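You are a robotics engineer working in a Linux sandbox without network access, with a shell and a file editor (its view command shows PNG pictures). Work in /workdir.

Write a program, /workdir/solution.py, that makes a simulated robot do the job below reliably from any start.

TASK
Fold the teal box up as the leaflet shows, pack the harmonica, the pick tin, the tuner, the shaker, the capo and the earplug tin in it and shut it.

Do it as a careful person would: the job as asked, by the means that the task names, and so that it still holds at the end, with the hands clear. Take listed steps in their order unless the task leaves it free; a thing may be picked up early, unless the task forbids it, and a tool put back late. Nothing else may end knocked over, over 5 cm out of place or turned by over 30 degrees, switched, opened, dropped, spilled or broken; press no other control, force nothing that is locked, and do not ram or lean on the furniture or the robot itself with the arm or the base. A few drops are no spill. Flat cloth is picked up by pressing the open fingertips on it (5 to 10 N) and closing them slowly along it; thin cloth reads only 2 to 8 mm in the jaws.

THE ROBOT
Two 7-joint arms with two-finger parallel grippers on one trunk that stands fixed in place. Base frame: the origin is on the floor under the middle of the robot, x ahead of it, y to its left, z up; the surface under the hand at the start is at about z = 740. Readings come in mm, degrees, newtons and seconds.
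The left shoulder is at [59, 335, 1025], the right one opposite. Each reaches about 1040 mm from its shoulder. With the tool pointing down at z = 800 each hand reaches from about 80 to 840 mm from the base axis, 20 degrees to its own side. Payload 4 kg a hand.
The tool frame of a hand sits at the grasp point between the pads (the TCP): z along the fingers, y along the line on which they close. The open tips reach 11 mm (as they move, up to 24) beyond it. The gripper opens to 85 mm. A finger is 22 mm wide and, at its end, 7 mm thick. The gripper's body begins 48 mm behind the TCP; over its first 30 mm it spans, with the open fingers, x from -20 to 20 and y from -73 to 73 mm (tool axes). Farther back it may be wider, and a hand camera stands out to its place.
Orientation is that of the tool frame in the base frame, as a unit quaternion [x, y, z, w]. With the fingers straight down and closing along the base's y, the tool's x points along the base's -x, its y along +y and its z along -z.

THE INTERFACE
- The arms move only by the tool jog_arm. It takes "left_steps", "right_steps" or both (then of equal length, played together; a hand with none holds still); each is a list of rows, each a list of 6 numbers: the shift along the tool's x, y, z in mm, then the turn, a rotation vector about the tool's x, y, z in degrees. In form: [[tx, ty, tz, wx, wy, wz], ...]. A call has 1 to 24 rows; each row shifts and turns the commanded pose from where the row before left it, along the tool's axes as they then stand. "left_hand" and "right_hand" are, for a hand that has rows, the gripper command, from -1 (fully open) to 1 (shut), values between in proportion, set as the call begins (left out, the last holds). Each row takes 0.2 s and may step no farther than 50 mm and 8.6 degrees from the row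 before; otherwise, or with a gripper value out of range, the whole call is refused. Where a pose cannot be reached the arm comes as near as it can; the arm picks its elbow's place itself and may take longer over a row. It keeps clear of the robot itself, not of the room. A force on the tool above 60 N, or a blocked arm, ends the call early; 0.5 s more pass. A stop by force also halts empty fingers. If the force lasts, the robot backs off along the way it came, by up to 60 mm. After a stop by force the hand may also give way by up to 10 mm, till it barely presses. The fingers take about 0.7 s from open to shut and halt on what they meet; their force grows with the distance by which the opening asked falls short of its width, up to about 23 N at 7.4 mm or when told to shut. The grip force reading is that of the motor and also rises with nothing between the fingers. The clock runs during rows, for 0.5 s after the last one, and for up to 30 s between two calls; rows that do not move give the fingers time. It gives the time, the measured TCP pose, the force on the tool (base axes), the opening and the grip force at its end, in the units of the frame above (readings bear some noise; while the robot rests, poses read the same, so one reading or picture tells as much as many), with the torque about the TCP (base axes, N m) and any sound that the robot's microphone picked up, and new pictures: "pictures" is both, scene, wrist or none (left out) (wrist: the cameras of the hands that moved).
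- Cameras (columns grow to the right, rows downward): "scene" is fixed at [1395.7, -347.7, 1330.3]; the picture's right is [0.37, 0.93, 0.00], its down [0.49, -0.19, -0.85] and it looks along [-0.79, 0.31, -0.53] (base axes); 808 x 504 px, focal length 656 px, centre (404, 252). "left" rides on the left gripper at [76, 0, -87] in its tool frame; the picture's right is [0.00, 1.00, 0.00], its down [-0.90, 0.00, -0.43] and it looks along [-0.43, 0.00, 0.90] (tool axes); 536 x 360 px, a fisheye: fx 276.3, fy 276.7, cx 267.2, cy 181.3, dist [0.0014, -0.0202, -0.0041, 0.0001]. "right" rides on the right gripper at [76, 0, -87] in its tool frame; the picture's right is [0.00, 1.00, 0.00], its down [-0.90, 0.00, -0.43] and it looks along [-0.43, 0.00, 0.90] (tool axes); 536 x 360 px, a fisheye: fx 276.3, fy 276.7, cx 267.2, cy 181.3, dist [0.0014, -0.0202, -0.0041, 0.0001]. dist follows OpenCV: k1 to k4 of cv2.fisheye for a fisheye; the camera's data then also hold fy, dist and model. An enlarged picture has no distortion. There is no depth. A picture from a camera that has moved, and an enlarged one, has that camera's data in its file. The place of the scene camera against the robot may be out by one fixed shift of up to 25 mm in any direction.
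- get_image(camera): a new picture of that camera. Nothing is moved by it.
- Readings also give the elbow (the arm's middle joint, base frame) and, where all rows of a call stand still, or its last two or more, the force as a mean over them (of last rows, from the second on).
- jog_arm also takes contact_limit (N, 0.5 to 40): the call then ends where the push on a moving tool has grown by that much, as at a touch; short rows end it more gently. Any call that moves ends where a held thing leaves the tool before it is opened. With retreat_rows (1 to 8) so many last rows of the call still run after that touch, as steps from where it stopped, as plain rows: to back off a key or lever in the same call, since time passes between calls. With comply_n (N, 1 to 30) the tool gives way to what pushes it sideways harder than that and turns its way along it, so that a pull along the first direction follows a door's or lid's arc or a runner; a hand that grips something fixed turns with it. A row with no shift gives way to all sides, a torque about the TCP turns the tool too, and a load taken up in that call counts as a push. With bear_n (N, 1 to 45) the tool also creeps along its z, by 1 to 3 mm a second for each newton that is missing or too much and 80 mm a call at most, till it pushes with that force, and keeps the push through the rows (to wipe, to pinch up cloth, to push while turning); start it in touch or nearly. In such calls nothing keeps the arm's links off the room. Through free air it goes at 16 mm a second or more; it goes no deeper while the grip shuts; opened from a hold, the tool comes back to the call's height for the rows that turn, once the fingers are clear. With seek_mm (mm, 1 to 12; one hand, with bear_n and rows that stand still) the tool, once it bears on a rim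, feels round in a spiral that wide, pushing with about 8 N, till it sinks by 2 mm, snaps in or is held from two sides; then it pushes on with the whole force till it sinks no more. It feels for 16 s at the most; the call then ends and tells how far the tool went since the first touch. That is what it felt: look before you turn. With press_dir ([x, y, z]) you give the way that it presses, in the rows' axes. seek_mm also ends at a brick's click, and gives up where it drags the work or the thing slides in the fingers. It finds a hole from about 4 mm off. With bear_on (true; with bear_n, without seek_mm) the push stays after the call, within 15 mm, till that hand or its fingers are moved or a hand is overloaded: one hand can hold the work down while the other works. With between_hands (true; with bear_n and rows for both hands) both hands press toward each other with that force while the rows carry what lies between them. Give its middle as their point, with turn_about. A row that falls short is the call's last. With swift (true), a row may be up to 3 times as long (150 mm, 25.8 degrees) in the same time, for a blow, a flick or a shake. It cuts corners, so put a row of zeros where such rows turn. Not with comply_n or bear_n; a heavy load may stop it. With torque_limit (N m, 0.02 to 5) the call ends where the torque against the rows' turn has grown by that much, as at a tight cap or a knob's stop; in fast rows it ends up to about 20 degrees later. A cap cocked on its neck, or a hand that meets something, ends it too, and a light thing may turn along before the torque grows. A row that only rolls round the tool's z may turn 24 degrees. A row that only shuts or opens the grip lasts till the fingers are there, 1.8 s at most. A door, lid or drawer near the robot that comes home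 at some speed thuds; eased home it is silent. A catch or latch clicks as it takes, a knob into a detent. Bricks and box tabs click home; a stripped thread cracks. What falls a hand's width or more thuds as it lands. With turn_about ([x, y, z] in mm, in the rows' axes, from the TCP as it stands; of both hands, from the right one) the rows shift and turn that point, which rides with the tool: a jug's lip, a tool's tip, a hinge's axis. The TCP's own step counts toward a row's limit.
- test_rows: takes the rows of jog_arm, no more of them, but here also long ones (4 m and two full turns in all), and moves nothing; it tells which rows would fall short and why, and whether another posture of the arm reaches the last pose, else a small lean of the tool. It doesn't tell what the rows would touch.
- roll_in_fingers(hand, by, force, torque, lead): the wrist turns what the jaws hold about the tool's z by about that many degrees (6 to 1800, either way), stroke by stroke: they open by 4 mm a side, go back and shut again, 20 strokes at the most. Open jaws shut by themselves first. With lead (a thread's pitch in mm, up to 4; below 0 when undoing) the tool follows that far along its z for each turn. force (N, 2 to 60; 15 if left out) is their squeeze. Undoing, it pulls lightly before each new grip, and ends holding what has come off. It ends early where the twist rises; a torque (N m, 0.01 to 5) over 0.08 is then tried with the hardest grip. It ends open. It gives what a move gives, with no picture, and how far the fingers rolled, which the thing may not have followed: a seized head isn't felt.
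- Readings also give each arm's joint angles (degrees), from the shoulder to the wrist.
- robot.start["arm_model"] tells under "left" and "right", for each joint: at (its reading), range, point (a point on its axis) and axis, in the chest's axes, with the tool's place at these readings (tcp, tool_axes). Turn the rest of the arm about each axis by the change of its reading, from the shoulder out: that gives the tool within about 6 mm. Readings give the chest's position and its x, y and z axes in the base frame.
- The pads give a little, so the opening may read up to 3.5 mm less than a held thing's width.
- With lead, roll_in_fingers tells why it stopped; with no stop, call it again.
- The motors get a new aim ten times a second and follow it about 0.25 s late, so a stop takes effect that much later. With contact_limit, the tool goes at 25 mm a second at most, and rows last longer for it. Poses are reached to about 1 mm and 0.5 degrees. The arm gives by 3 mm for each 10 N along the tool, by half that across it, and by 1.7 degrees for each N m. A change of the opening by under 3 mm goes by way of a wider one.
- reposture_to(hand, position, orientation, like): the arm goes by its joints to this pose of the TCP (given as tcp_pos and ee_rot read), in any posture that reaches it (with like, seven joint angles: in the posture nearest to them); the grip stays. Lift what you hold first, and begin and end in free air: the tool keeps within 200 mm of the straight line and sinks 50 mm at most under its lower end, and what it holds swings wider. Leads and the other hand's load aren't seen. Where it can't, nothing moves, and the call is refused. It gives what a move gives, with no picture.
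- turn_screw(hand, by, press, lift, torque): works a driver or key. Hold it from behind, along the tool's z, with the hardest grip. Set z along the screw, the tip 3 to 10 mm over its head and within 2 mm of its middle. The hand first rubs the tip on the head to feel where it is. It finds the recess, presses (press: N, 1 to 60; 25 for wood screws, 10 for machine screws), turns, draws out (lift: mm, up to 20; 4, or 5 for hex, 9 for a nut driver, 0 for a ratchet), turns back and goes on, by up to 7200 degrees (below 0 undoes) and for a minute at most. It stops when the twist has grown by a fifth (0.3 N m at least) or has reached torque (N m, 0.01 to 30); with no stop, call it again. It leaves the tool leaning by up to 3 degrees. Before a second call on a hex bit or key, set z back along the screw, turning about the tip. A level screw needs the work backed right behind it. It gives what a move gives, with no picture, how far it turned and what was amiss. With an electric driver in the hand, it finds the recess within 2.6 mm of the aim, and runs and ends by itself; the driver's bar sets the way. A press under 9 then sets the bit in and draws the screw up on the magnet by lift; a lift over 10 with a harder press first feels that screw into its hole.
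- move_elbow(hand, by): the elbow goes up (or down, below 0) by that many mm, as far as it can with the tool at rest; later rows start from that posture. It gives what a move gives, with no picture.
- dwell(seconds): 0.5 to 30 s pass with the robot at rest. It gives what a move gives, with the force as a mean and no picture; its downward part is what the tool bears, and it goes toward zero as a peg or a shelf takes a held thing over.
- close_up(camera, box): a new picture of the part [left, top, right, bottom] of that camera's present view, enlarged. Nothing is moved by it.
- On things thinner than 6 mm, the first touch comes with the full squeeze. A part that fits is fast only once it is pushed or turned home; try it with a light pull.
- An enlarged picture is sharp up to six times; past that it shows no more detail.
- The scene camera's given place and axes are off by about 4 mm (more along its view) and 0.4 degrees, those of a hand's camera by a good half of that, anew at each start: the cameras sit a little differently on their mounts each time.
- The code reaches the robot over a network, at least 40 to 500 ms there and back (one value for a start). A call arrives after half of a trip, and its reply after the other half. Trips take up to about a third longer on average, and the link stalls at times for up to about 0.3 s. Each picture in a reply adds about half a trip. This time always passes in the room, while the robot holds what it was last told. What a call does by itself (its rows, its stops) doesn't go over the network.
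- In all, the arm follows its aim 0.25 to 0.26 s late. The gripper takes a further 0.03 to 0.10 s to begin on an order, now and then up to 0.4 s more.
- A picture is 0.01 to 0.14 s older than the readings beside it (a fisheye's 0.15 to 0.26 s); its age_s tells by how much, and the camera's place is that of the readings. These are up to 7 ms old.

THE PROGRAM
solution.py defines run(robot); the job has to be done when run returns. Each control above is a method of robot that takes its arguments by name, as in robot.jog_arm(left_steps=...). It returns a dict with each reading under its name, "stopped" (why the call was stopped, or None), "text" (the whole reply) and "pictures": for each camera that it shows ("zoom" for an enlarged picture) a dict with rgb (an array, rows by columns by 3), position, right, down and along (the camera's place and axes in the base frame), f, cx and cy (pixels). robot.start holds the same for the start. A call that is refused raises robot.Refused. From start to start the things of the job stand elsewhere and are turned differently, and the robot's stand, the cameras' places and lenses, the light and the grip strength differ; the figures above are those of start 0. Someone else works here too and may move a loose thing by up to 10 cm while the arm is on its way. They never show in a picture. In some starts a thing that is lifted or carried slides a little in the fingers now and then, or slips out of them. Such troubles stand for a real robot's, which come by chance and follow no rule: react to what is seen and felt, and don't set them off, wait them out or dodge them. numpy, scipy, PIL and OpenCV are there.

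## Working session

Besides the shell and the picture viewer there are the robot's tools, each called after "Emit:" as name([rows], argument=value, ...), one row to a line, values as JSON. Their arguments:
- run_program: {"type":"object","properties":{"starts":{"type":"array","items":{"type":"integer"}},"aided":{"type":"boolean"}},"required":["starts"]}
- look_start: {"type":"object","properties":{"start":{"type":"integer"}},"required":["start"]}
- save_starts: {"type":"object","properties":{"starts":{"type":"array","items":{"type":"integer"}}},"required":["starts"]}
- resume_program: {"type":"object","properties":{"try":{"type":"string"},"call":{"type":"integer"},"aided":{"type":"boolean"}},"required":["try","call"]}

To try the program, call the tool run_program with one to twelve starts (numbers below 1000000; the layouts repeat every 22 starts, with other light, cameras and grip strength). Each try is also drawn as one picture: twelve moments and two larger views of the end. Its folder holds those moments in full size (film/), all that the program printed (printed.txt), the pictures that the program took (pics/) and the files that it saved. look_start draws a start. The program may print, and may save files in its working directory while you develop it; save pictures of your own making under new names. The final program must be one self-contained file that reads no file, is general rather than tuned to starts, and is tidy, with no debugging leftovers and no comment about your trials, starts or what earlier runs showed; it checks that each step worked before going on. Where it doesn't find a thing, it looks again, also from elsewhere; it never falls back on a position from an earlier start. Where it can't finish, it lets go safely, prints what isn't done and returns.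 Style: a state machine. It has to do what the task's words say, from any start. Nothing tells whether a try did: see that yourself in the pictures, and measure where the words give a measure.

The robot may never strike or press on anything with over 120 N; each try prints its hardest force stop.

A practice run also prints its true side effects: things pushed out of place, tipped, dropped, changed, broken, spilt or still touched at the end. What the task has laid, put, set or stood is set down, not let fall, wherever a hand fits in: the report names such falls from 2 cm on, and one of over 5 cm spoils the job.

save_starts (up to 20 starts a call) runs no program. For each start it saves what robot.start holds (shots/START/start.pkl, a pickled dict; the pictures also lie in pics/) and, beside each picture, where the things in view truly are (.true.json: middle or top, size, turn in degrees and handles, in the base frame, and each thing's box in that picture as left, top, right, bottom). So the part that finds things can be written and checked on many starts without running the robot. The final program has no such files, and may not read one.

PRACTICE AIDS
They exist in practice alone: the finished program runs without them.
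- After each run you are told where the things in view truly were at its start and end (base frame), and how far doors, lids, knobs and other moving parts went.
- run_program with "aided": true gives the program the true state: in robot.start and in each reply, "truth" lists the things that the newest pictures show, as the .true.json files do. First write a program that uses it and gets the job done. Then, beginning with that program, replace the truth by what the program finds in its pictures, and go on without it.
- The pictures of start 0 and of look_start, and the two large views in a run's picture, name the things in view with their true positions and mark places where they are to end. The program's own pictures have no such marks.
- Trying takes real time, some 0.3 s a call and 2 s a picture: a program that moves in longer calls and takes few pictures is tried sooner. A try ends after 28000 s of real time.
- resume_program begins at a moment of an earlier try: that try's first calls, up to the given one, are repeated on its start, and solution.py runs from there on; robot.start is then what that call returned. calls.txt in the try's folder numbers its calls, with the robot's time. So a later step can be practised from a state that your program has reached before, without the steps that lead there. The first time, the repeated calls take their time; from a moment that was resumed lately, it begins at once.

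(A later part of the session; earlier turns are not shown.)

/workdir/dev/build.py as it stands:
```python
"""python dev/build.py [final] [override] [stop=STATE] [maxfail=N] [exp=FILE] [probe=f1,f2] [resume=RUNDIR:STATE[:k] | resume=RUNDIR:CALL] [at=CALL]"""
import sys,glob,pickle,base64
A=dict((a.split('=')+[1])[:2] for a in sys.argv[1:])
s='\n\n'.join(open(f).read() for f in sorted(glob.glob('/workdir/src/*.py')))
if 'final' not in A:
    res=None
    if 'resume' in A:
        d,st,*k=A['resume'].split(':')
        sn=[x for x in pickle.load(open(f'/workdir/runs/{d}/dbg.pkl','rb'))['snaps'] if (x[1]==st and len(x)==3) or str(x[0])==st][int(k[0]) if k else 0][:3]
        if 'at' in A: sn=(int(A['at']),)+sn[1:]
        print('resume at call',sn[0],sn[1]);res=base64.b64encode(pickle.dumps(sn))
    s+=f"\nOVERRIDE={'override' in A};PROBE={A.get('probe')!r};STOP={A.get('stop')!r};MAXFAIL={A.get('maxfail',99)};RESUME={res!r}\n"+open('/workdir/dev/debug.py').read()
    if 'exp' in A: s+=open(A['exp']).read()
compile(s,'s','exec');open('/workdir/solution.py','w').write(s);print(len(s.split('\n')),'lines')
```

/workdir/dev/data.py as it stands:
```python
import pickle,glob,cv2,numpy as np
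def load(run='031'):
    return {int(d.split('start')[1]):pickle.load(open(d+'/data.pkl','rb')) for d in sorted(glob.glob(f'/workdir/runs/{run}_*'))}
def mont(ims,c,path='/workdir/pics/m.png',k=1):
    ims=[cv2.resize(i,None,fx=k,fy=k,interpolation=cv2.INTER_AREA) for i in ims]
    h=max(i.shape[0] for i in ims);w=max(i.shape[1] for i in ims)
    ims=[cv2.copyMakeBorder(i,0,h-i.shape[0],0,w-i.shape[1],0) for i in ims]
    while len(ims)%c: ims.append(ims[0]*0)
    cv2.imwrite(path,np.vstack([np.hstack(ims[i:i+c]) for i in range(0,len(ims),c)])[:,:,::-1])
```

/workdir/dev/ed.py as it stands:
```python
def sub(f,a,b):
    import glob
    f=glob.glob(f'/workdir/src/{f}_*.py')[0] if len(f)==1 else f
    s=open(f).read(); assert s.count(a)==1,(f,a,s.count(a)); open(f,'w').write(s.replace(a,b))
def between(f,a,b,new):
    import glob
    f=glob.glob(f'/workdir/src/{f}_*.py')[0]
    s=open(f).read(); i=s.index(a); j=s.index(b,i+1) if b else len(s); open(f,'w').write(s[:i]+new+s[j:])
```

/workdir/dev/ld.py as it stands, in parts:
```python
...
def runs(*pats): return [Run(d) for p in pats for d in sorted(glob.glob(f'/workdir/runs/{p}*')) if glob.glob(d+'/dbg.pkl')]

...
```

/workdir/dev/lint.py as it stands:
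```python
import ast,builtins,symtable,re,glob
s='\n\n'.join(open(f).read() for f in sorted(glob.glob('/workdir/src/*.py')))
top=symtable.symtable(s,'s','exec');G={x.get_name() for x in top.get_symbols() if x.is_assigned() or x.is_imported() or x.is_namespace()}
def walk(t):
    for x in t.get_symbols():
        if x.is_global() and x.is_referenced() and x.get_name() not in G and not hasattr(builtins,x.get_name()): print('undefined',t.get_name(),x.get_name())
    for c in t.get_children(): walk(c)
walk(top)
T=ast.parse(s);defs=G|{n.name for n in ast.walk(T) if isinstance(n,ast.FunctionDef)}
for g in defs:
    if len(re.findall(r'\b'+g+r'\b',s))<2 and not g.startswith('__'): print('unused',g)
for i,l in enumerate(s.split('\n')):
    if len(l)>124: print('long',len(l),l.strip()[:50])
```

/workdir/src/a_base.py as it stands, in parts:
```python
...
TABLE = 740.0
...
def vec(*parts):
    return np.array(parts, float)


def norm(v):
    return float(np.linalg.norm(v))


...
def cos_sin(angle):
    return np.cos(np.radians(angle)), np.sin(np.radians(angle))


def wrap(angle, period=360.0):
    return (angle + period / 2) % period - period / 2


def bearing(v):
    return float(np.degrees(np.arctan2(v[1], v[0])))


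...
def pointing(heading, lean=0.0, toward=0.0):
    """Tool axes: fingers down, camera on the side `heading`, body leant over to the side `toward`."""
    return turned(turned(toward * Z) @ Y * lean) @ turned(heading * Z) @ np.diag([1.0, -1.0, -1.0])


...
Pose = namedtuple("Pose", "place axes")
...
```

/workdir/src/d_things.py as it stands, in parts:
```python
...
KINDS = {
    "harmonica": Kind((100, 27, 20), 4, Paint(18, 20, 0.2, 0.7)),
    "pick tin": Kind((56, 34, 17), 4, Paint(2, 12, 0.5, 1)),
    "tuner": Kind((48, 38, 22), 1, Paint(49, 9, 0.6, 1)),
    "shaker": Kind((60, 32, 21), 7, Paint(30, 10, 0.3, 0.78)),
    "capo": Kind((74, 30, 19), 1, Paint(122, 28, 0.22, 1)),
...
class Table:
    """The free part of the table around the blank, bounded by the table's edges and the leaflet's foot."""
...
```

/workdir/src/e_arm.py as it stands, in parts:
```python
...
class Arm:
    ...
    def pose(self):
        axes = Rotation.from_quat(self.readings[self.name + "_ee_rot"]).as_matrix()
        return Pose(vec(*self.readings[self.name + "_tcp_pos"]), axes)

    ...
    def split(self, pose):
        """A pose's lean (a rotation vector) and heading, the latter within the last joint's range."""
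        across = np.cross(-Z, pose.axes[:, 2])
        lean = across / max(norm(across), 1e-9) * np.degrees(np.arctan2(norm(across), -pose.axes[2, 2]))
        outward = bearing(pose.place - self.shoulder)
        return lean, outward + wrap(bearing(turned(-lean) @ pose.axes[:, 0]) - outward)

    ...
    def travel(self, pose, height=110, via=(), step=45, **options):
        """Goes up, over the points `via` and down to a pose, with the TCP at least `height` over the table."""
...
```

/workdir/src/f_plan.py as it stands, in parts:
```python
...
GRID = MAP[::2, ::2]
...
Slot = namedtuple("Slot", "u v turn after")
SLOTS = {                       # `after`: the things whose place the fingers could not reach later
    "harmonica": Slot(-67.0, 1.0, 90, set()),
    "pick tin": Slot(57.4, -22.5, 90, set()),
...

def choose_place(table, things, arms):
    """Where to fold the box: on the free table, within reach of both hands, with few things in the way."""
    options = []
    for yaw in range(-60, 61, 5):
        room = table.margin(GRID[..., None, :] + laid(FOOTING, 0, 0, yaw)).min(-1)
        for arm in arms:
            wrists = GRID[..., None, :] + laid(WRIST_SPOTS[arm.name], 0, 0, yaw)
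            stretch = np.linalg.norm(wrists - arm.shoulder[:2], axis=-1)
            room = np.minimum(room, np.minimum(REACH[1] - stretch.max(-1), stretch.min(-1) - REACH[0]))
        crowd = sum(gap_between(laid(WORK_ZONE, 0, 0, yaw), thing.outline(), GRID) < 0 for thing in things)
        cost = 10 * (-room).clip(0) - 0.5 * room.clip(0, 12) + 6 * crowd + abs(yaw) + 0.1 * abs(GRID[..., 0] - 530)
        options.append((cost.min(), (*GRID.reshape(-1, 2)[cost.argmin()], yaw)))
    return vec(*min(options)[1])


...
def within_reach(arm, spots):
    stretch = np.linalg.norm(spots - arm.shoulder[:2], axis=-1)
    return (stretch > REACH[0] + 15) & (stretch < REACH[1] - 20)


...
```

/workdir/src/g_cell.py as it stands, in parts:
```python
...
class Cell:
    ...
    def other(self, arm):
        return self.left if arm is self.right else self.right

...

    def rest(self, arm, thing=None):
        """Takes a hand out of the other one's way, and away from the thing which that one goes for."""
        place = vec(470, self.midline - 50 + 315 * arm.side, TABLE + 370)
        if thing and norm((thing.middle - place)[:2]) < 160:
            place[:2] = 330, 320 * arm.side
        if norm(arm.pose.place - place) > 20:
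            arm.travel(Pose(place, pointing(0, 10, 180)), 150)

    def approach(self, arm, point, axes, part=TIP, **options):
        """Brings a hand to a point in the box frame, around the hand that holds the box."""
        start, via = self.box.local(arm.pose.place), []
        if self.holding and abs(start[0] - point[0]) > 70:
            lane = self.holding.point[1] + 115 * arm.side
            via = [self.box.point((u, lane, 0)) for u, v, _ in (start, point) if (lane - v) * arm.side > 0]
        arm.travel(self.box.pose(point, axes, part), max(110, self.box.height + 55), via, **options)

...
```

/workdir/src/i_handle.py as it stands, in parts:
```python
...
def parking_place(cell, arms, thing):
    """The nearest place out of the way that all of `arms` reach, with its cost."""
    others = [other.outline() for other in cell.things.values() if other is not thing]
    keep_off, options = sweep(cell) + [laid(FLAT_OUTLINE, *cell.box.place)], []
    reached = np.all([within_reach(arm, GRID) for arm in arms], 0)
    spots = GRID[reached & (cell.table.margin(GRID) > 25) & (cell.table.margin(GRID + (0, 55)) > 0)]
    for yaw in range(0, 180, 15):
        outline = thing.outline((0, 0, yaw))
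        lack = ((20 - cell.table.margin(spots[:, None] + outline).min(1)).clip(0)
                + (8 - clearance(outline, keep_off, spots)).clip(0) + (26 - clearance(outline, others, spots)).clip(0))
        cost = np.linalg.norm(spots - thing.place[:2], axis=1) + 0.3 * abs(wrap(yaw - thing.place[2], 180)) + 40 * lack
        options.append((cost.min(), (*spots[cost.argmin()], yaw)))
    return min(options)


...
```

```bash
cd /workdir; awk '{n=substr($1,2)+0} n>=498&&n<=520' runs/050_start167/log.txt | cut -c1-260; cat dev/debug.py
```

```text
[498 903s]   . pack/set_down L tip [53.9 28.7 77.8] F [-0.1 0.6 -0.1] g 42 e [ 360 232 1300] 
[499 905s]   . pack/set_down/shift L tip [ 54. 28.3 103.4] F [ 0.8 -0.1 0.2] g 70 e [ 350 234 1310] 
[500 905s]  fit pack/set_down/recheck v146 earplug tin [563.5  41.5 -89.1] 0.52 err [0.5 1.5] 56 z [743.0, 762.0] tilt 0
[503 905s] LOOK pack/look/track v147 [] True q 0.74 0.2s fw=90 wt=90 iw=90 f=51 ns=90 nfe=90 nbe=88 nW=93 fs=90 ffe=90 fbe=86 fW=98 x=504 y=11
[504 912s]   . pack/pick_up/rest/travel L tip [-166.4 311.8 345.6] F [ 0. 0.9 -0.8] g 70 e [ -37 333 1437] 
[505 916s]   . pack/pick_up/travel R tip [-155.1 197.2 141.6] F [-0.2 0.4 0.1] g 72 e [ 252 -79 1304] !! right hand out of reach, approached as far as the arm can: row 19 (row 19: the arm would meet the other arm; short by 31.0 mm and 7.0 degrees)
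[506 918s]   . pack/pick_up/travel/arrive R tip [-154.8 196.9 142. ] F [-0. -0.2 0. ] g 72 e [ 252 -82 1305] 
[506 918s] FAILED pack the right hand fell short of its aim
[507 920s]   . let_go/shift R tip [-155.1 196.2 178. ] F [ 1.8 0.4 -8. ] g 73 e [ 244 -82 1307] 
[508 922s]   . let_go/shift R tip [-154.6 189.9 220.4] F [-0.2 -3.2 -5.3] g 72 e [ 246 -61 1291] !! the right wrist leant on something, up to 7 N / stopped in row 6 (right hand): the arm was blocked (hand on the other arm); the commanded pose is now the measur
[508 922s] STATE look again [500.  15.   0.]
[509 927s]   . look_again/tour/travel R tip [ -71.6 -115. 366.4] F [-0.3 -0.2 0.1] g 85 e [ 124 -285 1436] 
[510 929s]   . look_again/tour/travel L tip [-67.1 224.7 365.8] F [ 0.6 0.5 -0.3] g 85 e [ 77 332 1447] 
[514 934s]   . look_again/tour/travel L tip [190.3 179.2 370.1] F [-0.6 -0.4 0.4] g 85 e [ 222 304 1411] 
[515 937s]   . look_again/tour/travel R tip [ 187.5 -120.2 371.1] F [ 0.1 -0.3 -0.7] g 85 e [ 228 -234 1397] 
[518 937s] LOOK look_again/track v150 ['bw', 'l', 'f'] True q 0.85 5.7s fw=90 wt=90 iw=90 f=50 ns=90 nfe=90 nbe=90(88) nW=94(92) fs=90 ffe=90 fbe=86 fW=102(97) x=505 y=11
[518 937s]  fit look_again/spot_things/find_thing v155 tuner [316.5 294.   51.8] 0.87 err [-1.5  0. ] -0 z [740.0, 762.0] tilt 0
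[518 937s]  fit look_again/spot_things/find_thing v155 tuner [322.  291.5  50.6] 0.69 err [ 4.  -2.5] -1 z [740.0, 762.0] tilt 0
[518 937s]  fit look_again/spot_things/find_thing v155 tuner [316.5 294.   51.8] 0.87 err [-1.5  0. ] -0 z [740.0, 762.0] tilt 0
[518 937s]  fit look_again/spot_things/find_thing v155 tuner [322.  291.5  50.6] 0.69 err [ 4.  -2.5] -1 z [740.0, 762.0] tilt 0
[518 937s] STATE pack [500.  15.   0.]
[519 947s]   . pack/pick_up/rest/travel L tip [-25. 329.8 345.2] F [ 0.6 -0.4 -0.1] g 85 e [ 105 344 1440] 
[520 953s]   . pack/pick_up/travel R tip [-184.5 284.2 60.2] F [-0.1 -0.1 0.4] g 72 e [ 258 -4 1207] 


# ================================================================ development hooks
import pickle, base64, sys, traceback, time, copy
np.set_printoptions(suppress=True, precision=1, linewidth=220)
class Dbg:
    n = 0; truth = {}; fresh = {}; views = []; looks = []; snaps = []; t = 0; fits = []
LOG = open('log.txt', 'w', buffering=1)
def log(*a): print(f'[{Dbg.n} {Dbg.t:.0f}s]', *a, file=LOG)
KNOWN = ('time', 'stops so far', 'left_', 'right_', 'chest', 'left joints allow', 'right joints allow')
def short(n): return ''.join(w[0] for w in n.replace('wing', 'Wing').split())
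def tname(n): return n.replace('teal box ', '').replace('left', 'near').replace('right', 'far').replace('lid ', '')
def where():
    return '/'.join(dict.fromkeys(f'{f.name}' for f in traceback.extract_stack() if f.name not in ('<module>', 'run', 'run_from', 'w', 'g', 'call', 'follow', 'where', 'main') and f.filename == where.__code__.co_filename))
class Rob:
    def __init__(s, r): s.r = r; s.start = r.start; s.Refused = r.Refused
    def __getattr__(s, f):
        def g(**k):
            Dbg.n += 1
            r = getattr(s.r, f)(**k); Dbg.t = r.get('time', Dbg.t)
            for t in [t for t in r.get('truth') or [] if t['name'].startswith('teal box') or t['name'] in KINDS]: Dbg.truth[tname(t['name'])] = Dbg.fresh[tname(t['name'])] = t
            if f not in ('get_image', 'close_up'):
                ex = [l for l in r['text'].split('\n') if not l.startswith(KNOWN) and 'as much as was asked' not in l]
                o = ''; c = getattr(Dbg, 'cell', None)
                for h in ('left', 'right'):
                    if h + '_steps' in k and c and c.box:
                        R = Rotation.from_quat(r[h + '_ee_rot']).as_matrix()
                        o += f" {h[0].upper()} tip {c.box.local(vec(*r[h + '_tcp_pos']) + 24 * R[:, 2])} F {vec(*r[h + '_contact_force']) @ c.box.axes} g {r[h + '_gripper_width']:.0f} e {vec(*r[h + '_elbow']).astype(int)}"
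                log('  .', where(), ' '.join(o.split()), ('!! ' + ' / '.join(ex)[:300]) if ex else '')
                if PROBE and any(p in where() for p in PROBE.split(',')) and f == 'jog_arm':
                    Dbg.fresh = {}; c.scene_view()
                    log('    probe', f'v{len(Dbg.views) - 1}', ' '.join(f"{short(k)}={t['now']:.0f}" for k, t in sorted(Dbg.fresh.items()) if abs(t.get('now', 0)) > 2))
            return r
        return g
_init = View.__init__
def init(s, picture, mount, blocks):
    _init(s, picture, mount, blocks); s.id = len(Dbg.views)
    cam = [c for c, m in Dbg.cell.mounts.items() if m is mount][0]
    Dbg.views.append(dict(n=Dbg.n, cam=cam, pic={k: v for k, v in picture.items() if k != 'rgb'}, blocks=blocks, truth=dict(Dbg.truth), where=where(),
                          jpg=cv2.imencode('.jpg', picture['rgb'], [cv2.IMWRITE_JPEG_QUALITY, 97, cv2.IMWRITE_JPEG_SAMPLING_FACTOR, cv2.IMWRITE_JPEG_SAMPLING_FACTOR_444])[1]))
View.__init__ = init
_bfit = Box.fit
def bfit(s, *a, **k):
    s.share = _bfit(s, *a, **k); return s.share
Box.fit = bfit
_track = Box.track
def track(s, views, *a):
    before = dict(s.state); t0 = time.process_time(); ok = _track(s, views, *a); T = {k: t['now'] for k, t in Dbg.fresh.items() if 'now' in t}
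    if 'teal box' in Dbg.fresh:
        b = Dbg.fresh['teal box']; T.update(x=b['centre'][0], y=b['centre'][1], yaw=b['yaw'])
    Dbg.fresh = {}
    Dbg.looks.append(dict(views=[v.id for v in views], args=a, before=before, after=dict(s.state), truth=T, where=where(), n=Dbg.n, override=OVERRIDE, locked=s.locked))
    log('LOOK', where(), f'v{views[0].id}', [short(x) for x in a[0]][:3], ok, f"q {getattr(s, 'share', 0):.2f} {time.process_time() - t0:.1f}s", ' '.join(f"{short(k) if k in PANELS else k}={v:.0f}" + (f"({T[k]:.0f})" if k in T and abs(T[k] - v) > 1.6 else '') for k, v in s.state.items() if abs(v) > 2 or abs(T.get(k, 0)) > 2))
    if OVERRIDE: s.state.update(T); return True
    return ok
Box.track = track
_tfit = Thing.fit
def tfit(s, views, *a):
    b = s.place.copy(); _tfit(s, views, *a); t = Dbg.truth.get(s.name); w = where()
    Dbg.fits.append(dict(name=s.name, before=b, after=s.place.copy(), size=s.size, foot=s.foot, score=s.score, views=[v.id for v in views], truth=t, where=w, args=a))
    if s.seen or 'find_thing' not in w:
        log(' fit', w.replace('/tfit', ''), f'v{views[-1].id}', s.name, s.place, f'{s.score:.2f}', f"err {s.place[:2] - t['centre'][:2]} {wrap(s.place[2] - t['yaw'], 180):.0f} z {t['foot_top_z']} tilt {t['tilt']}" if t else '')
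    return s
Thing.fit = tfit
def snap(cell, name, *extra):
    d = dict(box=cell.box and dict(cell.box.state), table=cell.table and dict(cell.table.__dict__), place=cell.place, mounts=cell.mounts, packed=cell.packed,
             things={n: (t.place, t.size, t.foot) for n, t in cell.things.items()}, holding=[k for k, v in globals().items() if v is cell.holding and k.startswith('HOLD')], aims=[tuple(a.aim) for a in cell.arms])
    Dbg.snaps.append((Dbg.n, name, copy.deepcopy(d), *extra)); Dbg.state = name
_look = Cell.look
def look(s, *a, **k):
    r = _look(s, *a, **k); snap(s, Dbg.state, 'look'); return r
Cell.look = look
def prep(cell): pass
def wrapped(name, work):
    def w(cell):
        snap(cell, name); log('STATE', name, cell.place)
        if name == STOP or Dbg.fails > MAXFAIL: raise SystemExit
        try: work(cell)
        except (Failed, cell.robot.Refused) as e: log('FAILED', name, e); Dbg.fails += 1; raise
    return w
Dbg.fails = 0
for k, v in STATES.items(): STATES[k] = v._replace(work=wrapped(k, v.work))
def run(robot):
    robot = Rob(robot); state = 'survey'
    extra = 'left_tcp_pos' not in robot.start
    if extra: robot.start = robot.dwell(seconds=.5)
    cell = Dbg.cell = Cell(robot)
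    try:
        if RESUME:
            Dbg.n, state, d = pickle.loads(base64.b64decode(RESUME))
            Dbg.n += extra; cell.box = Box(0, 0, 0); cell.box.state = {k: d['box'][k] for k in cell.box.state}; cell.box.locked = cell.box['wall top'] > 80; cell.table = Table.__new__(Table); cell.table.__dict__ = d['table']
            cell.place, cell.mounts, cell.packed = d['place'], d['mounts'], d['packed']
            cell.things = {n: Thing(n, *t) for n, t in d['things'].items()}; cell.holding = globals()[d['holding'][0]] if d['holding'] else None
            for a, p in zip(cell.arms, d['aims']): a.aim = Pose(*p)
            cell.scene = cell.view('scene'); Dbg.state = state; prep(cell)
        state = run_from(cell, state); log('END', state); print('END', state)
    except SystemExit: log('END stopped')
    except Exception: log('END crash', traceback.format_exc()); print(traceback.format_exc()[-600:])
    pickle.dump(dict(views=Dbg.views, looks=Dbg.looks, snaps=Dbg.snaps, mounts=cell.mounts, fits=Dbg.fits), open('dbg.pkl', 'wb'))
```

```bash
cd /workdir/dev; cat ld.py; cat t10.py; cat t6.py; cat ../src/d_things.py
```

```text
import sys,glob;sys.path.insert(0,'/workdir/dev')
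from data import *
for f in sorted(glob.glob('/workdir/src/*.py')): exec(compile(open(f).read(),f,'exec'))
np.set_printoptions(suppress=True,precision=2,linewidth=200)
def mkview(d,mounts):
    tag,c,p,T,h=d
    bl=[b@h[0][1].T+h[0][0] for b in hand_blocks(h[1])[:4]] if h else []
    return View(p,mounts[c],bl)
def draw(v,box,k=2):
    im=cv2.resize(v.picture['rgb'],None,fx=k,fy=k);im[cv2.resize(v.clear,None,fx=k,fy=k)<.5]//=2
    e=box.edges();pts,px,_=box.rims(v,e);g,vis,t,a=box.find_rims(v,e,2)
    for p,gg,vv in zip(px,g,vis):
        if vv: cv2.circle(im,tuple(int(x) for x in (p+.5)*k),1,(255,255,0) if gg else (255,0,0),-1)
    return im
class Run:
    def __init__(s,d):
        s.name=d.split('/')[-1];s.__dict__.update(pickle.load(open(d+'/dbg.pkl','rb')));s.c={}
    def view(s,i):
        if i not in s.c:
            v=s.views[i];s.c[i]=View(dict(v['pic'],rgb=cv2.imdecode(v['jpg'],1)),s.mounts[v['cam']],v['blocks'])
            if len(s.c)>12: s.c.pop(next(iter(s.c)))
        return s.c[i]
def runs(*pats): return [Run(d) for p in pats for d in sorted(glob.glob(f'/workdir/runs/{p}*')) if glob.glob(d+'/dbg.pkl')]

def picview(run,name,opening=85,mount=None):
    import json
    p=json.load(open(f'/workdir/runs/{run}/pics/{name}.json'));p['rgb']=cv2.imread(f'/workdir/runs/{run}/pics/{name}.png')[...,::-1].copy();bl=[]
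    if p.get('model')=='fisheye':
        A=np.array([p[k] for k in('right','down','along')]).T@np.array([[0,1,0],[-.9028,0,-.43],[-.43,0,.9028]]);P=vec(*p['position'])-A@(76,0,-87)
        bl=[P+b@A.T for b in hand_blocks(opening)[:4]]
    return View(p,np.zeros(6) if mount is None else mount,bl)
from ld import *
# t10.py RUN:call ... : draws the look's views with fitted edges, teal map below
ims=[]
for a in sys.argv[1:]:
    n,c=a.split(':');r=runs(n)[0];L=[L for L in r.looks if L['n']==int(c)][0];b=Box(0,0,0);b.state=dict(L['after'])
    vs=[r.view(i) for i in L['views'][-3:]];f=lambda im:cv2.resize(im,None,fx=min(420/im.shape[1],282/im.shape[0]),fy=min(420/im.shape[1],282/im.shape[0]),interpolation=cv2.INTER_AREA)
    ims+=[f(draw(v,b,1)) for v in vs]
    if len(sys.argv)<4: ims+=[f(np.dstack([np.uint8((v.teal*700).clip(0,255))]*2+[np.uint8(v.teal>TEAL)*255])) for v in vs]
mont(ims,3)
from ld import *
# t6.py RUN k cols i j ...
r=runs(sys.argv[1])[0];k=float(sys.argv[2]);ims=[]
for i in sys.argv[4:]:
    v=r.view(int(i));im=v.picture['rgb'].copy();im[v.clear<.5]=im[v.clear<.5]//2+np.uint8([60,0,0]);s=536/im.shape[1]
    ims.append(cv2.resize(im,None,fx=s,fy=s,interpolation=cv2.INTER_AREA))
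mont(ims,int(sys.argv[3]),k=k)
# ---------------------------------------------------------------- the things and the table

Paint = namedtuple("Paint", "hue spread palest deepest")
Kind = namedtuple("Kind", "size corner paint")
KINDS = {
    "harmonica": Kind((100, 27, 20), 4, Paint(18, 20, 0.2, 0.7)),
    "pick tin": Kind((56, 34, 17), 4, Paint(2, 12, 0.5, 1)),
    "tuner": Kind((48, 38, 22), 1, Paint(49, 9, 0.6, 1)),
    "shaker": Kind((60, 32, 21), 7, Paint(30, 10, 0.3, 0.78)),
    "capo": Kind((74, 30, 19), 1, Paint(122, 28, 0.22, 1)),
    "earplug tin": Kind((39, 39, 19), 1, Paint(222, 16, 0.22, 1)),
}


class Thing:
    """A thing to pack. `size` is its length, width and height as it lies, `foot` its height over the table."""

    def __init__(self, name, place, size=None, foot=0.0):
        self.name, self.kind, self.foot = name, KINDS[name], foot
        self.place, self.size = vec(*place), size or self.kind.size
        self.score = 0.0

    @property
    def round(self):
        return self.size[0] == self.size[1]

    @property
    def seen(self):
        return self.score > 0.43

    @property
    def middle(self):
        return vec(*self.place[:2], TABLE + self.foot + self.size[2] / 2)

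    @property
    def on_side(self):
        return self.size != self.kind.size

    @property
    def rolled(self):
        """Its size after a quarter turn about its long axis."""
        return self.size[0], self.size[2], self.size[1]

    def outline(self, place=None):
        shape = circle(self.size[0]) if self.round else rectangle(*self.size[:2])
        return laid(shape, *(self.place if place is None else place))

    def hull(self, yaw):
        """Points that span the thing's body, from its middle."""
        size = vec(*self.kind.size)
        if size[0] == size[1]:
            points = np.vstack([np.insert(circle(size[0]), 2, end * size[2] / 2, axis=1) for end in (-1, 1)])
        else:
            cuts = [(0, 0, 5), (5, 1, 0)] if self.name == "harmonica" else 0.6 * self.kind.corner * (1 - np.eye(3))
            points = np.vstack([corners_of(*[(-1, 1)] * 3) * (size / 2 - cut) for cut in cuts])
        return points @ (turned(yaw * Z) @ turned(90 * self.on_side * X)).T

    def rim(self, view, yaw, count=48):
        """Points around the thing's silhouette in a view, from its middle, and the outward normals there."""
        hull = self.hull(yaw)
        pixels = view.project(self.middle + hull)
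        order = cv2.convexHull(pixels.astype(np.float32), returnPoints=False)[:, 0]
        following = np.roll(order, -1)
        runs = pixels[following] - pixels[order]
        lengths = np.linalg.norm(runs, axis=1) + 1e-9
        along = (np.arange(count) + 0.5) / count * lengths.sum()
        edge = np.searchsorted(lengths.cumsum(), along)
        left = ((lengths.cumsum()[edge] - along) / lengths[edge])[:, None]
        normals = (runs[:, ::-1] * (1, -1) / lengths[:, None])[edge]
        return left * hull[order[edge]] + (1 - left) * hull[following[edge]], normals

    def comb_shows(self, view, shifts, yaw):
        """How plainly the harmonica's brown comb shows as a stripe: at one end or, on its side, along its top."""
        if self.on_side:
            probes = [corners_of((-9, 0, 9), range(-46, 47, 4), [13.5])[:, [1, 0, 2]]]
        else:
            probes = [corners_of([end * 38, end * 48, end * 58], (-9, -3, 3, 9), [5]) for end in (-1, 1)]
        pixels = view.project(self.middle + shifts[:, None, None] + probes @ turned(yaw * Z).T)
        before, comb, after = np.split(view.sample(view.contrast(0.6), pixels)[..., 1], 3, axis=-1)
        plain = ((comb - np.maximum(before, after).clip(0)) / 0.12).clip(0, 1) * (comb < 0.8)
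        return plain.mean(-1).max(-1, keepdims=True)

    def match(self, views, shifts, yaw, slack):
        """How well edges and colour fit the silhouette, within `slack` mm, for each shift of the thing."""
        total, count = 0.0, 6.0
        for view in views:
            points, normals = self.rim(view, yaw)
            pixels = view.project(self.middle + shifts[:, None] + points)
            scale = view.scale_at(self.middle)
            narrow, wide = normals * max(0.8, slack * scale), normals * max(1.3, (slack + 1) * scale)
            step = np.linalg.norm(view.sample(view.contrast(0.6), pixels + narrow)
                                  - view.sample(view.contrast(0.6), pixels - narrow), axis=-1)
            painted = view.coloured(self.kind.paint)
            colour = view.sample(painted, pixels - wide) - view.sample(painted, pixels + wide)
            if self.name == "harmonica":
                colour = self.comb_shows(view, shifts, yaw)
            card = view.sample(view.teal, pixels - 2 * wide) > TEAL
            card = card * (1 - view.sample(painted, pixels - 2 * wide))
            clear = view.sample(view.clear, pixels)
            total = total + (clear * (0.65 * step ** 2 / (step ** 2 + 0.02) + 0.35 * colour - 0.6 * card)).sum(1)
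            count = count + (0.9 * clear + 0.1 * (clear.max() > 0)).sum(1)
        return total / count

    def fit(self, views, reach, swing=90.0):
        """Moves the thing, by `reach` and `swing` at most, to where the views show it."""
        pitch, turn = min(4.0, reach / 2), min(9.0, swing / 2)
        while pitch > 0.3:
            steps = np.arange(-reach, reach + 0.01, pitch)
            shifts = corners_of(steps, steps, [0])
            yaws = self.place[2] + (vec(0) if self.round else np.arange(-swing, swing + 0.01, turn))
            scores = np.array([self.match(views, shifts, yaw, 0.7 * pitch) for yaw in yaws])
            i, j = np.unravel_index(scores.argmax(), scores.shape)
            self.place, self.score = vec(*(self.place[:2] + shifts[j, :2]), wrap(yaws[i], 180)), float(scores[i, j])
            reach, swing, pitch, turn = 1.5 * pitch, 1.5 * turn, pitch / 2, turn / 2
        return self


def edginess(view):
    """1 at sharp edges away from the card and from anything brightly painted."""
    step = np.linalg.norm(cv2.morphologyEx(view.contrast(0.6), cv2.MORPH_GRADIENT, np.ones((3, 3))), axis=2)
    painted = (view.teal > TEAL) + sum(view.coloured(KINDS[name].paint) for name in ("pick tin", "tuner", "capo"))
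    return (step > 0.25) * (cv2.blur(painted, (7, 7)) < 0.06).astype(np.float32)


def find_thing(name, views, allowed, box, last=None):
    """Looks for a thing where it was last and wherever the map `allowed` is set. Gives it, or None."""
    kind = KINDS[name]
    colour, _ = from_above(views, lambda view: view.coloured(kind.paint), kind.size[2] / 2)
    if name == "harmonica":
        edges, _ = from_above(views, edginess, kind.size[2] / 2)
        heat = ndimage.gaussian_filter(edges * (0.3 + colour) * allowed, 24 / CELL)
    else:
        heat = ndimage.gaussian_filter(colour * allowed, 12 / CELL)
    peaks = np.argwhere((heat == ndimage.maximum_filter(heat, 11)) & (heat > max(0.01, 0.4 * heat.max())))
    peaks = sorted(map(tuple, peaks), key=lambda peak: -heat[peak])[:3]
    spots, fits = [MAP[peak] for peak in peaks] + ([last.place[:2]] if last else []), []
    for spot, size in itertools.product(spots, (last.size, last.rolled) if last else [kind.size]):
        thing = Thing(name, (*spot, 0), size)
        unblocked = [view for view in views if not box.hides(thing.middle[None], view.position)[0]]
        thing.fit(unblocked or views, 4 * (size[0] // 12))
        if thing.seen and on_map(allowed, np.linspace(thing.place[:2], thing.outline(), 8, endpoint=False)).all():
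            fits.append(thing)
    return max(fits, key=lambda thing: thing.score - 0.03 * thing.on_side, default=None)


class Table:
    """The free part of the table around the blank, bounded by the table's edges and the leaflet's foot."""

    def __init__(self, views, box):
        self.origin = vec(box["x"], box["y"])
        self.borders = []
        votes = [self.edge_votes(view) for view in views]
        found, seen = (sum(vote[i] for vote in votes) for i in (0, 1))
        strength = found / (seen + 150)
        strength = np.where(np.sum([vote[0] > 15 for vote in votes], 0) > 1, strength, 0)
        peaks = np.argwhere((strength > 0.13) & (strength == ndimage.maximum_filter(strength, 9, mode="wrap")))
        for angle, ring in sorted(peaks.tolist(), key=lambda peak: peak[1]):
            normal, rival = vec(*cos_sin(angle)), strength[abs(wrap(np.arange(360) - angle)) < 45].max()
            if (ring * CELL > 70 and strength[angle, ring] > 0.65 * rival
                    and all(normal @ other < 0.7 for other, _ in self.borders)):
                self.borders.append((normal, ring * CELL))

    def edge_votes(self, view):
        """For each line (direction, distance from the blank): how much of it is an edge, and how much is seen."""
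        points = map_points(0)
        pixels = view.project(points)
        card = cv2.dilate((view.teal > TEAL).astype(np.float32), np.ones((7, 7)))
        usable = (view.sample(view.clear * (1 - card), pixels) > 0.99) & (view.scale_at(points) > 0.3)
        usable = ndimage.binary_erosion(usable, iterations=3) & (np.linalg.norm(MAP - self.origin, axis=2) < 560)
        image = view.sample(view.contrast(), pixels)
        dx, dy = (ndimage.gaussian_filter(image, (1.3, 1.3, 0), order)[usable] for order in ((1, 0, 0), (0, 1, 0)))
        xx, yy, xy = (dx * dx).sum(1), (dy * dy).sum(1), (dx * dy).sum(1)
        facing = np.degrees(np.arctan2(2 * xy, xx - yy)) / 2
        power = np.hypot(xx - yy, 2 * xy)
        weight = power / (power + 0.025 ** 2)
        spots = MAP[usable] - self.origin
        found, seen = np.zeros((2, 360, 226))
        for angle in range(360):
            along = abs(wrap(facing - angle, 180)) < 10
            for tally, chosen, weights in ((found, spots[along], weight[along]), (seen, spots[::13], None)):
                rings = np.rint(chosen @ cos_sin(angle) / CELL).clip(0).astype(int)
                tally[angle] = np.bincount(rings, weights, 226)
        return ndimage.uniform_filter1d(found, 3), 13 * ndimage.uniform_filter1d(seen, 9)

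    def margin(self, points):
        """How far inside the borders the points (x, y) lie."""
        return np.min([distance - (points - self.origin) @ normal for normal, distance in self.borders], 0)
```

```bash
cd /workdir/dev; cat > t11.py <<'E'
from ld import *
# t11.py RUNS : per set_down in box: held offset (fit vs truth), final true position in the box vs slot
def loc(T,name):
    b=T['teal box'];t=T[name];c,s=cos_sin(b['yaw']);d=vec(*t['centre'][:2])-b['centre'][:2]
    return vec(c*d[0]+s*d[1],-s*d[0]+c*d[1],wrap(t['yaw']-b['yaw'],180))
E={}
for r in runs(*sys.argv[1:]):
    for f in r.fits:
        if f['where'].startswith('pack/set_down') and f['truth'] and f['foot']>0:
            e=f['after'][:2]-f['truth']['centre'][:2];T=r.views[f['views'][-1]]['truth'];c,s=cos_sin(T['teal box']['yaw'])
            e=vec(c*e[0]+s*e[1],-s*e[0]+c*e[1]);h=f['truth']['centre'][:2]-f['before'][:2];h=vec(c*h[0]+s*h[1],-s*h[0]+c*h[1])
            E.setdefault((f['name'],'recheck' in f['where']),[]).append((*e,*h,*loc(T,f['name'])[:2],f['score']))
for k,v in sorted(E.items()):
    v=np.array(v);print(k,len(v),'\n  mean',v.mean(0),'\n  min ',v.min(0),'\n  max ',v.max(0))
E
python t11.py 050; python - <<'E'
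import sys;sys.argv=['x']
exec(open('/workdir/dev/t11.py').read())
for n,i in (('050_start164',164),('050_start174',165),('050_start166',160),('050_start166',172)):
    r=runs(n)[0];T=r.views[i]['truth'];print(n,{k:loc(T,k) for k in KINDS})
E
```

```text
('capo', False) 12 
  mean [ -0.13   0.03   0.29   0.02  -7.71 -27.02   0.59] 
  min  [ -0.9   -0.61  -0.8   -0.45  -9.47 -29.     0.48] 
  max  [  1.12   0.89   1.2    0.46  -5.09 -26.     0.64]
('capo', True) 12 
  mean [ -0.68   0.29   0.49  -1.17  -7.75 -30.12   0.73] 
  min  [ -1.78  -0.23  -2.31  -2.05 -10.88 -32.4    0.72] 
  max  [  0.34   1.06   1.57   0.23  -6.27 -28.87   0.76]
('earplug tin', False) 12 
  mean [ 0.46 -0.15  0.05 -0.49 53.32 29.33  0.45] 
  min  [-1.1  -2.2  -0.41 -2.39 50.79 27.97  0.24] 
  max  [ 2.77  2.31  0.61  0.79 56.06 31.    0.63]
('earplug tin', True) 12 
  mean [ 0.12 -0.16  0.73 -0.48 56.66 29.16  0.59] 
  min  [-0.27 -2.07 -0.98 -3.21 54.95 26.97  0.52] 
  max  [ 0.57  1.7   1.94  1.45 59.48 31.04  0.64]
('harmonica', False) 12 
  mean [  0.6    0.08  -0.02  -0.18 -60.49   1.12   0.65] 
  min  [ -1.7   -1.72  -0.51  -1.2  -61.04  -2.09   0.6 ] 
  max  [  2.55   1.76   0.5    1.89 -58.99   3.61   0.71]
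('harmonica', True) 12 
  mean [  0.15   0.44  -1.31  -0.41 -64.83   0.59   0.76] 
  min  [ -0.48  -0.92  -3.68  -2.7  -66.03  -2.23   0.73] 
  max  [  0.88   1.67   0.15   1.92 -61.97   3.     0.8 ]
('pick tin', False) 13 
  mean [ 0.35  0.03 -0.02 -0.07 49.81  4.96  0.64] 
  min  [ -0.51  -1.2   -0.61  -1.67 -20.   -23.97   0.51] 
  max  [  2.09   1.8    1.2    1.5   57.   333.     0.73]
('pick tin', True) 12 
  mean [ -0.02   0.28   0.36  -0.13  57.49 -22.61   0.78] 
  min  [ -0.56  -1.24  -1.28  -2.92  55.39 -25.     0.72] 
  max  [  0.83   3.28   2.55   2.24  58.87 -20.     0.84]
('shaker', False) 14 
  mean [  0.09   0.66   0.11   0.33 -22.16  18.21   0.5 ] 
  min  [ -1.18  -1.91  -0.47  -1.2  -24.29  16.58   0.41] 
  max  [  1.2    3.88   0.72   1.71 -20.62  20.4    0.59]
('shaker', True) 12 
  mean [ -0.2   -0.77   0.78   0.11 -21.24  17.85   0.8 ] 
  min  [ -1.04  -3.02  -0.17  -1.94 -22.41  15.26   0.76] 
  max  [  0.49   1.78   1.39   2.02 -20.    21.36   0.84]
('tuner', False) 14 
  mean [-0.56 -0.49  0.42  0.21 15.71 20.71  0.72] 
  min  [-1.9  -1.53 -1.23 -0.4  12.5  19.48  0.62] 
  max  [ 2.23 -0.02  2.    0.6  18.   22.17  0.75]
('tuner', True) 12 
  mean [-2.   -0.22  1.05  0.45 16.96 24.9   0.77] 
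  min  [-3.8  -1.28 -0.53 -2.26 14.22 22.17  0.74] 
  max  [-0.74  0.9   2.44  2.1  19.   26.06  0.81]
050_start164 {'harmonica': array([-71.,   2., -87.]), 'pick tin': array([ 58., -22., -90.]), 'tuner': array([ 16.,  21., -90.]), 'shaker': array([-22.,  18., -90.]), 'capo': array([ -7., -29.,   0.]), 'earplug tin': array([55., 30., 68.])}
050_start174 {'harmonica': array([-69.03,   0.41, -88.  ]), 'pick tin': array([ 58.23, -23.05, -89.  ]), 'tuner': array([ 15.72,  20.46, -90.  ]), 'shaker': array([-22.36,  18.79, -90.  ]), 'capo': array([ -8.04, -29.74,   0.  ]), 'earplug tin': array([ 54.98,  27.1 , -84.  ])}
050_start166 {'harmonica': array([-64.74,   2.13, -90.  ]), 'pick tin': array([ 57.13, -22.2 , -90.  ]), 'tuner': array([-202.2 , -125.58,  -83.  ]), 'shaker': array([-21.54,  19.52, -90.  ]), 'capo': array([ -6.27, -31.  ,   1.  ]), 'earplug tin': array([56.  , 28.03, 18.  ])}
050_start166 {'harmonica': array([-64.74,   2.13, -90.  ]), 'pick tin': array([ 57.13, -22.2 , -90.  ]), 'tuner': array([-202.2 , -125.58,  -83.  ]), 'shaker': array([-21.42,  18.53, -90.  ]), 'capo': array([ -6.27, -31.  ,   1.  ]), 'earplug tin': array([56.  , 28.03, 18.  ])}
```

```bash
cd /workdir/dev; cat > t12.py <<'E'
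import sys;A=sys.argv[1:];sys.argv=['x']
exec(open('/workdir/dev/t11.py').read())
# t12.py RUNS : true places in the box at the first check_packing
for r in runs(*A):
    i=[i for i,v in enumerate(r.views) if 'check_packing' in v['where']]
    if not i: continue
    T=r.views[i[0]]['truth'];sc={f['name']:f['score'] for f in r.fits if f['views']==[i[0]]}
    print(r.name,len(i),' '.join(f"{k[:3]} {loc(T,k)[0]:.0f},{loc(T,k)[1]:.0f},{wrap(loc(T,k)[2],90):.0f} ({sc[k]:.2f})" for k in KINDS))
E
python t12.py 050; python - <<'E'
import sys;sys.argv=['x']
exec(open('/workdir/dev/t11.py').read())
r=runs('050_start164')[0];last=None
for i,v in enumerate(r.views):
    if v['where'].startswith('pack') and 'harmonica' in v['truth']:
        p=loc(v['truth'],'harmonica')
        if last is None or abs(p-last).max()>1: print(i,v['n'],v['where'],p,v['truth']['teal box']['centre'])
        last=p
E
```

```text
050_start164 10 har -71,2,3 (0.74) pic 58,-22,0 (0.76) tun 17,26,0 (0.60) sha -22,24,0 (0.80) cap -7,-29,0 (0.77) ear 56,30,-23 (0.69)
050_start165 1 har -69,1,3 (0.73) pic 57,-20,1 (0.73) tun 18,25,0 (0.54) sha -21,17,0 (0.83) cap -8,-32,-2 (0.73) ear 55,31,-22 (0.62)
050_start166 1 har -67,2,2 (0.74) pic 58,-22,0 (0.75) tun 16,22,0 (0.61) sha -21,18,0 (0.83) cap -6,-31,1 (0.74) ear 56,28,18 (0.67)
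050_start167 1 har -66,2,2 (0.76) pic 59,-23,0 (0.75) tun 17,25,-1 (0.60) sha -21,21,0 (0.78) cap -8,-31,-3 (0.76) ear 59,28,34 (0.64)
050_start168 10 har -70,-2,3 (0.76) pic 56,-23,0 (0.76) tun 17,25,0 (0.61) sha -22,18,0 (0.81) cap -11,-33,-1 (0.76) ear 59,29,34 (0.67)
050_start169 1 har -68,-1,4 (0.69) pic 57,-22,1 (0.74) tun 19,25,0 (0.63) sha -21,18,1 (0.83) cap -6,-30,0 (0.76) ear 59,28,-29 (0.65)
050_start170 1 har -67,0,1 (0.73) pic 59,-22,0 (0.73) tun 19,24,0 (0.71) sha -20,19,-1 (0.85) cap -7,-33,-2 (0.68) ear 58,30,1 (0.65)
050_start171 1 har -68,1,1 (0.73) pic 58,-23,0 (0.74) tun 16,26,0 (0.56) sha -21,22,0 (0.82) cap -7,-30,0 (0.73) ear 56,31,3 (0.66)
050_start172 1 har -67,1,1 (0.74) pic 56,-22,0 (0.75) tun 18,26,1 (0.55) sha -22,15,0 (0.83) cap -7,-30,0 (0.75) ear 58,31,-38 (0.65)
050_start173 1 har -64,2,1 (0.72) pic 57,-21,0 (0.72) tun 14,26,0 (0.54) sha -23,22,1 (0.79) cap -9,-30,1 (0.71) ear 55,30,18 (0.64)
050_start174 1 har -69,0,2 (0.71) pic 58,-23,1 (0.71) tun 16,25,0 (0.57) sha -22,24,0 (0.82) cap -8,-30,0 (0.77) ear 55,27,6 (0.62)
050_start175 1 har -66,1,1 (0.73) pic 57,-25,0 (0.76) tun 16,24,0 (0.58) sha -21,17,0 (0.78) cap -7,-31,0 (0.75) ear 56,29,-43 (0.68)
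96 359 pack/pick_up/recheck/view/init [-207.88  180.66   89.  ] [537.0, -72.0, 742.0]
108 389 pack/look/scene_view/view/init [-67.02  -0.83 -90.  ] [537.0, -72.0, 741.0]
111 393 pack/set_down/view/init [-58.99   1.03 -90.  ] [537.0, -72.0, 741.0]
112 400 pack/set_down/recheck/view/init [-66.   3. -89.] [532.0, -73.0, 741.0]
155 541 pack/set_down/recheck/view/init [-71.   2. -87.] [537.0, -77.0, 741.0]
187 619 pack/check_packing/slide/look/scene_view/view/init [-66.   2. -84.] [537.0, -77.0, 741.0]
```

```bash
cd /workdir/dev; cat > t13.py <<'E'
from ld import *
seen={}
for d in sorted(glob.glob('/workdir/runs/0[345]*/dbg.pkl'))[::-1]:
    s=int(d.split('start')[1].split('/')[0])%22
    if s in seen: continue
    D=pickle.load(open(d,'rb'));sn=[x for x in D['snaps'] if x[2]['table'] and x[2]['place'] is not None]
    if not sn: continue
    seen[s]=sn[0][2]
pickle.dump(seen,open('layouts.pkl','wb'))
for s,d in sorted(seen.items()):
    T=Table.__new__(Table);T.__dict__=d['table'];p=d['place'];y=p[1]+325
    b=[(n,dd) for n,dd in T.borders if n[1]>.55]
    m=lambda q:min([dd-(vec(*q)-T.origin)@n for n,dd in b],default=999)
    print(s,p,[int(bearing(n)) for n,_ in b],'default %d'%m((470,y)),'near %d'%m((330,320)),'far %d'%m((660,320)),'far-same-y %d'%m((660,y)))
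E
python t13.py; python - <<'E'
import json,glob
for f in sorted(glob.glob('/workdir/shots/*/pics/*scene.true.json'))[:3]:
    T=json.load(open(f));T=T if isinstance(T,list) else T.get('things',T)
    print([t for t in T if 'leaf' in t['name']])
E
```

```text
0 [530. -75.   0.] [89] default 38 near -29 far -35 far-same-y 34
1 [540. -85.   0.] [89] default 44 near -33 far -39 far-same-y 40
2 [530. -75.   0.] [88] default 60 near -4 far -15 far-same-y 53
3 [530. -75.   0.] [89] default 47 near -20 far -25 far-same-y 44
4 [530. -80.   0.] [88] default 61 near -8 far -20 far-same-y 54
5 [530. -80.   0.] [91] default 38 near -38 far -33 far-same-y 41
6 [545. -85.   0.] [92] default 43 near -41 far -29 far-same-y 50
7 [535. -75.  -5.] [92] default 49 near -25 far -13 far-same-y 56
8 [540. -80.   0.] [86] default 47 near -17 far -40 far-same-y 34
9 [545. -85.   0.] [89] default 63 near -14 far -20 far-same-y 59
10 [530. -75.   0.] [87] default 52 near -9 far -27 far-same-y 42
11 [500.  15.   0.] [95] default 39 near 47 far 75 far-same-y 56
12 [495.  25.  -5.] [90] default 60 near 90 far 90 far-same-y 60
13 [500.  15.   0.] [91] default 45 near 63 far 68 far-same-y 48
14 [500.  10.   0.] [93] default 52 near 60 far 77 far-same-y 62
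15 [530. -70.   0.] [91] default 43 near -24 far -18 far-same-y 46
16 [ 530. -145.    0.] [44, 135] default 14 near -183 far -34 far-same-y 62
17 [530. -80.   0.] [89] default 44 near -28 far -33 far-same-y 41
18 [530. -80.   0.] [90] default 37 near -37 far -37 far-same-y 37
19 [535. -75.   0.] [90] default 46 near -23 far -23 far-same-y 46
20 [530. -75.   0.] [91] default 43 near -28 far -22 far-same-y 47
21 [530. -75.   0.] [87] default 54 near -8 far -25 far-same-y 44
[{'name': 'leaflet', 'centre': [626.0, 379.0, 873.0], 'size': [420.0, 193.0, 265.0], 'yaw': 1.0, 'tilt': 0, 'foot_top_z': [740.0, 1005.0], 'box': [514, 49, 796, 316]}]
[{'name': 'leaflet', 'centre': [621.0, 375.0, 873.0], 'size': [420.0, 193.0, 265.0], 'yaw': -1.0, 'tilt': 0, 'foot_top_z': [740.0, 1005.0], 'box': [464, 80, 616, 276]}]
[{'name': 'leaflet', 'centre': [650.0, 387.0, 873.0], 'size': [420.0, 193.0, 265.0], 'yaw': -1.0, 'tilt': 0, 'foot_top_z': [740.0, 1005.0], 'box': [503, 73, 731, 294]}]
```

```bash
cd /workdir/dev; cat ed.py; grep -n "midline" ../src/*.py; python - <<'E'
from ed import *
between('g','    def rest(self, arm, thing=None):','    def approach(','''    def resting_spot(self, arm):
        return vec(470, self.midline - 50 + 315 * arm.side)

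    def rest(self, arm, thing=None):
        """Takes a hand out of the other one's way, and away from the thing which that one goes for."""
        place = vec(*self.resting_spot(arm), TABLE + 370)
        if thing and norm((thing.middle - place)[:2]) < 170:
            place[0] = 310 if thing.place[0] > 515 else 670
        if norm(arm.pose.place - place) > 20:
            arm.travel(Pose(place, pointing(0, 10, 180)), 150)

''')
sub('i','''    reached = np.all([within_reach(arm, GRID) for arm in arms], 0)
''','''    reached = np.all([within_reach(arm, GRID) & (np.linalg.norm(GRID - cell.resting_spot(cell.other(arm)), axis=2) > 170)
                      for arm in arms], 0)
''')
between('f','    "harmonica": Slot(','}\n\n\ndef choose_place','''    "harmonica": Slot(-66.0, 1.0, 90, set()),
    "pick tin": Slot(59.5, 24.5, 90, set()),
    "earplug tin": Slot(58.0, -30.0, 90, set()),
    "capo": Slot(-7.0, -31.0, 0, {"earplug tin"}),
    "shaker": Slot(-19.5, 21.5, 90, {"harmonica", "capo"}),
    "tuner": Slot(19.7, 24.5, 90, {"shaker", "pick tin"}),
''')
E
sed -n 1,20p ../src/f_plan.py; sed -n 52,72p ../src/g_cell.py
```

```text
def sub(f,a,b):
    import glob
    f=glob.glob(f'/workdir/src/{f}_*.py')[0] if len(f)==1 else f
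    s=open(f).read(); assert s.count(a)==1,(f,a,s.count(a)); open(f,'w').write(s.replace(a,b))
def between(f,a,b,new):
    import glob
    f=glob.glob(f'/workdir/src/{f}_*.py')[0]
    s=open(f).read(); i=s.index(a); j=s.index(b,i+1) if b else len(s); open(f,'w').write(s[:i]+new+s[j:])
../src/g_cell.py:55:    def midline(self):
../src/g_cell.py:60:        place = vec(470, self.midline - 50 + 315 * arm.side, TABLE + 370)
../src/h_find.py:13:        for arm in sorted(cell.arms, key=lambda arm: arm.side * (arm.pose.place[1] - cell.midline)):
../src/h_find.py:14:            place = vec(x, cell.midline - lean + arm.side * y, TABLE + height)
# ---------------------------------------------------------------- where things go

WORK_ZONE = mirrored([(40, -215), (160, -135), (185, -20), (178, 215), (95, 300), (20, 330)])
FOOTING = mirrored([(10, -135), (110, -85), (175, 10), (170, 230), (90, 305), (10, 348)])
WRIST_SPOTS = {"left": [(160, 195), (138, 112), (-174, 195)], "right": [(172, 10), (-140, -115)]}
GRID = MAP[::2, ::2]
INSIDE = laid(rectangle(190, 130), 0, 1.5, 0)
Slot = namedtuple("Slot", "u v turn after")
SLOTS = {                       # `after`: the things whose place the fingers could not reach later
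    "harmonica": Slot(-66.0, 1.0, 90, set()),
    "pick tin": Slot(59.5, 24.5, 90, set()),
    "earplug tin": Slot(58.0, -30.0, 90, set()),
    "capo": Slot(-7.0, -31.0, 0, {"earplug tin"}),
    "shaker": Slot(-19.5, 21.5, 90, {"harmonica", "capo"}),
    "tuner": Slot(19.7, 24.5, 90, {"shaker", "pick tin"}),
}


def choose_place(table, things, arms):
    """Where to fold the box: on the free table, within reach of both hands, with few things in the way."""
        return found

    @property
    def midline(self):
        return 0.0 if self.place is None else self.place[1] + 60

    def resting_spot(self, arm):
        return vec(470, self.midline - 50 + 315 * arm.side)

    def rest(self, arm, thing=None):
        """Takes a hand out of the other one's way, and away from the thing which that one goes for."""
        place = vec(*self.resting_spot(arm), TABLE + 370)
        if thing and norm((thing.middle - place)[:2]) < 170:
            place[0] = 310 if thing.place[0] > 515 else 670
        if norm(arm.pose.place - place) > 20:
            arm.travel(Pose(place, pointing(0, 10, 180)), 150)

    def approach(self, arm, point, axes, part=TIP, **options):
        """Brings a hand to a point in the box frame, around the hand that holds the box."""
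        start, via = self.box.local(arm.pose.place), []
        if self.holding and abs(start[0] - point[0]) > 70:
```

```bash
cd /workdir
python dev/build.py && python dev/lint.py
```

```text
2009 lines
```

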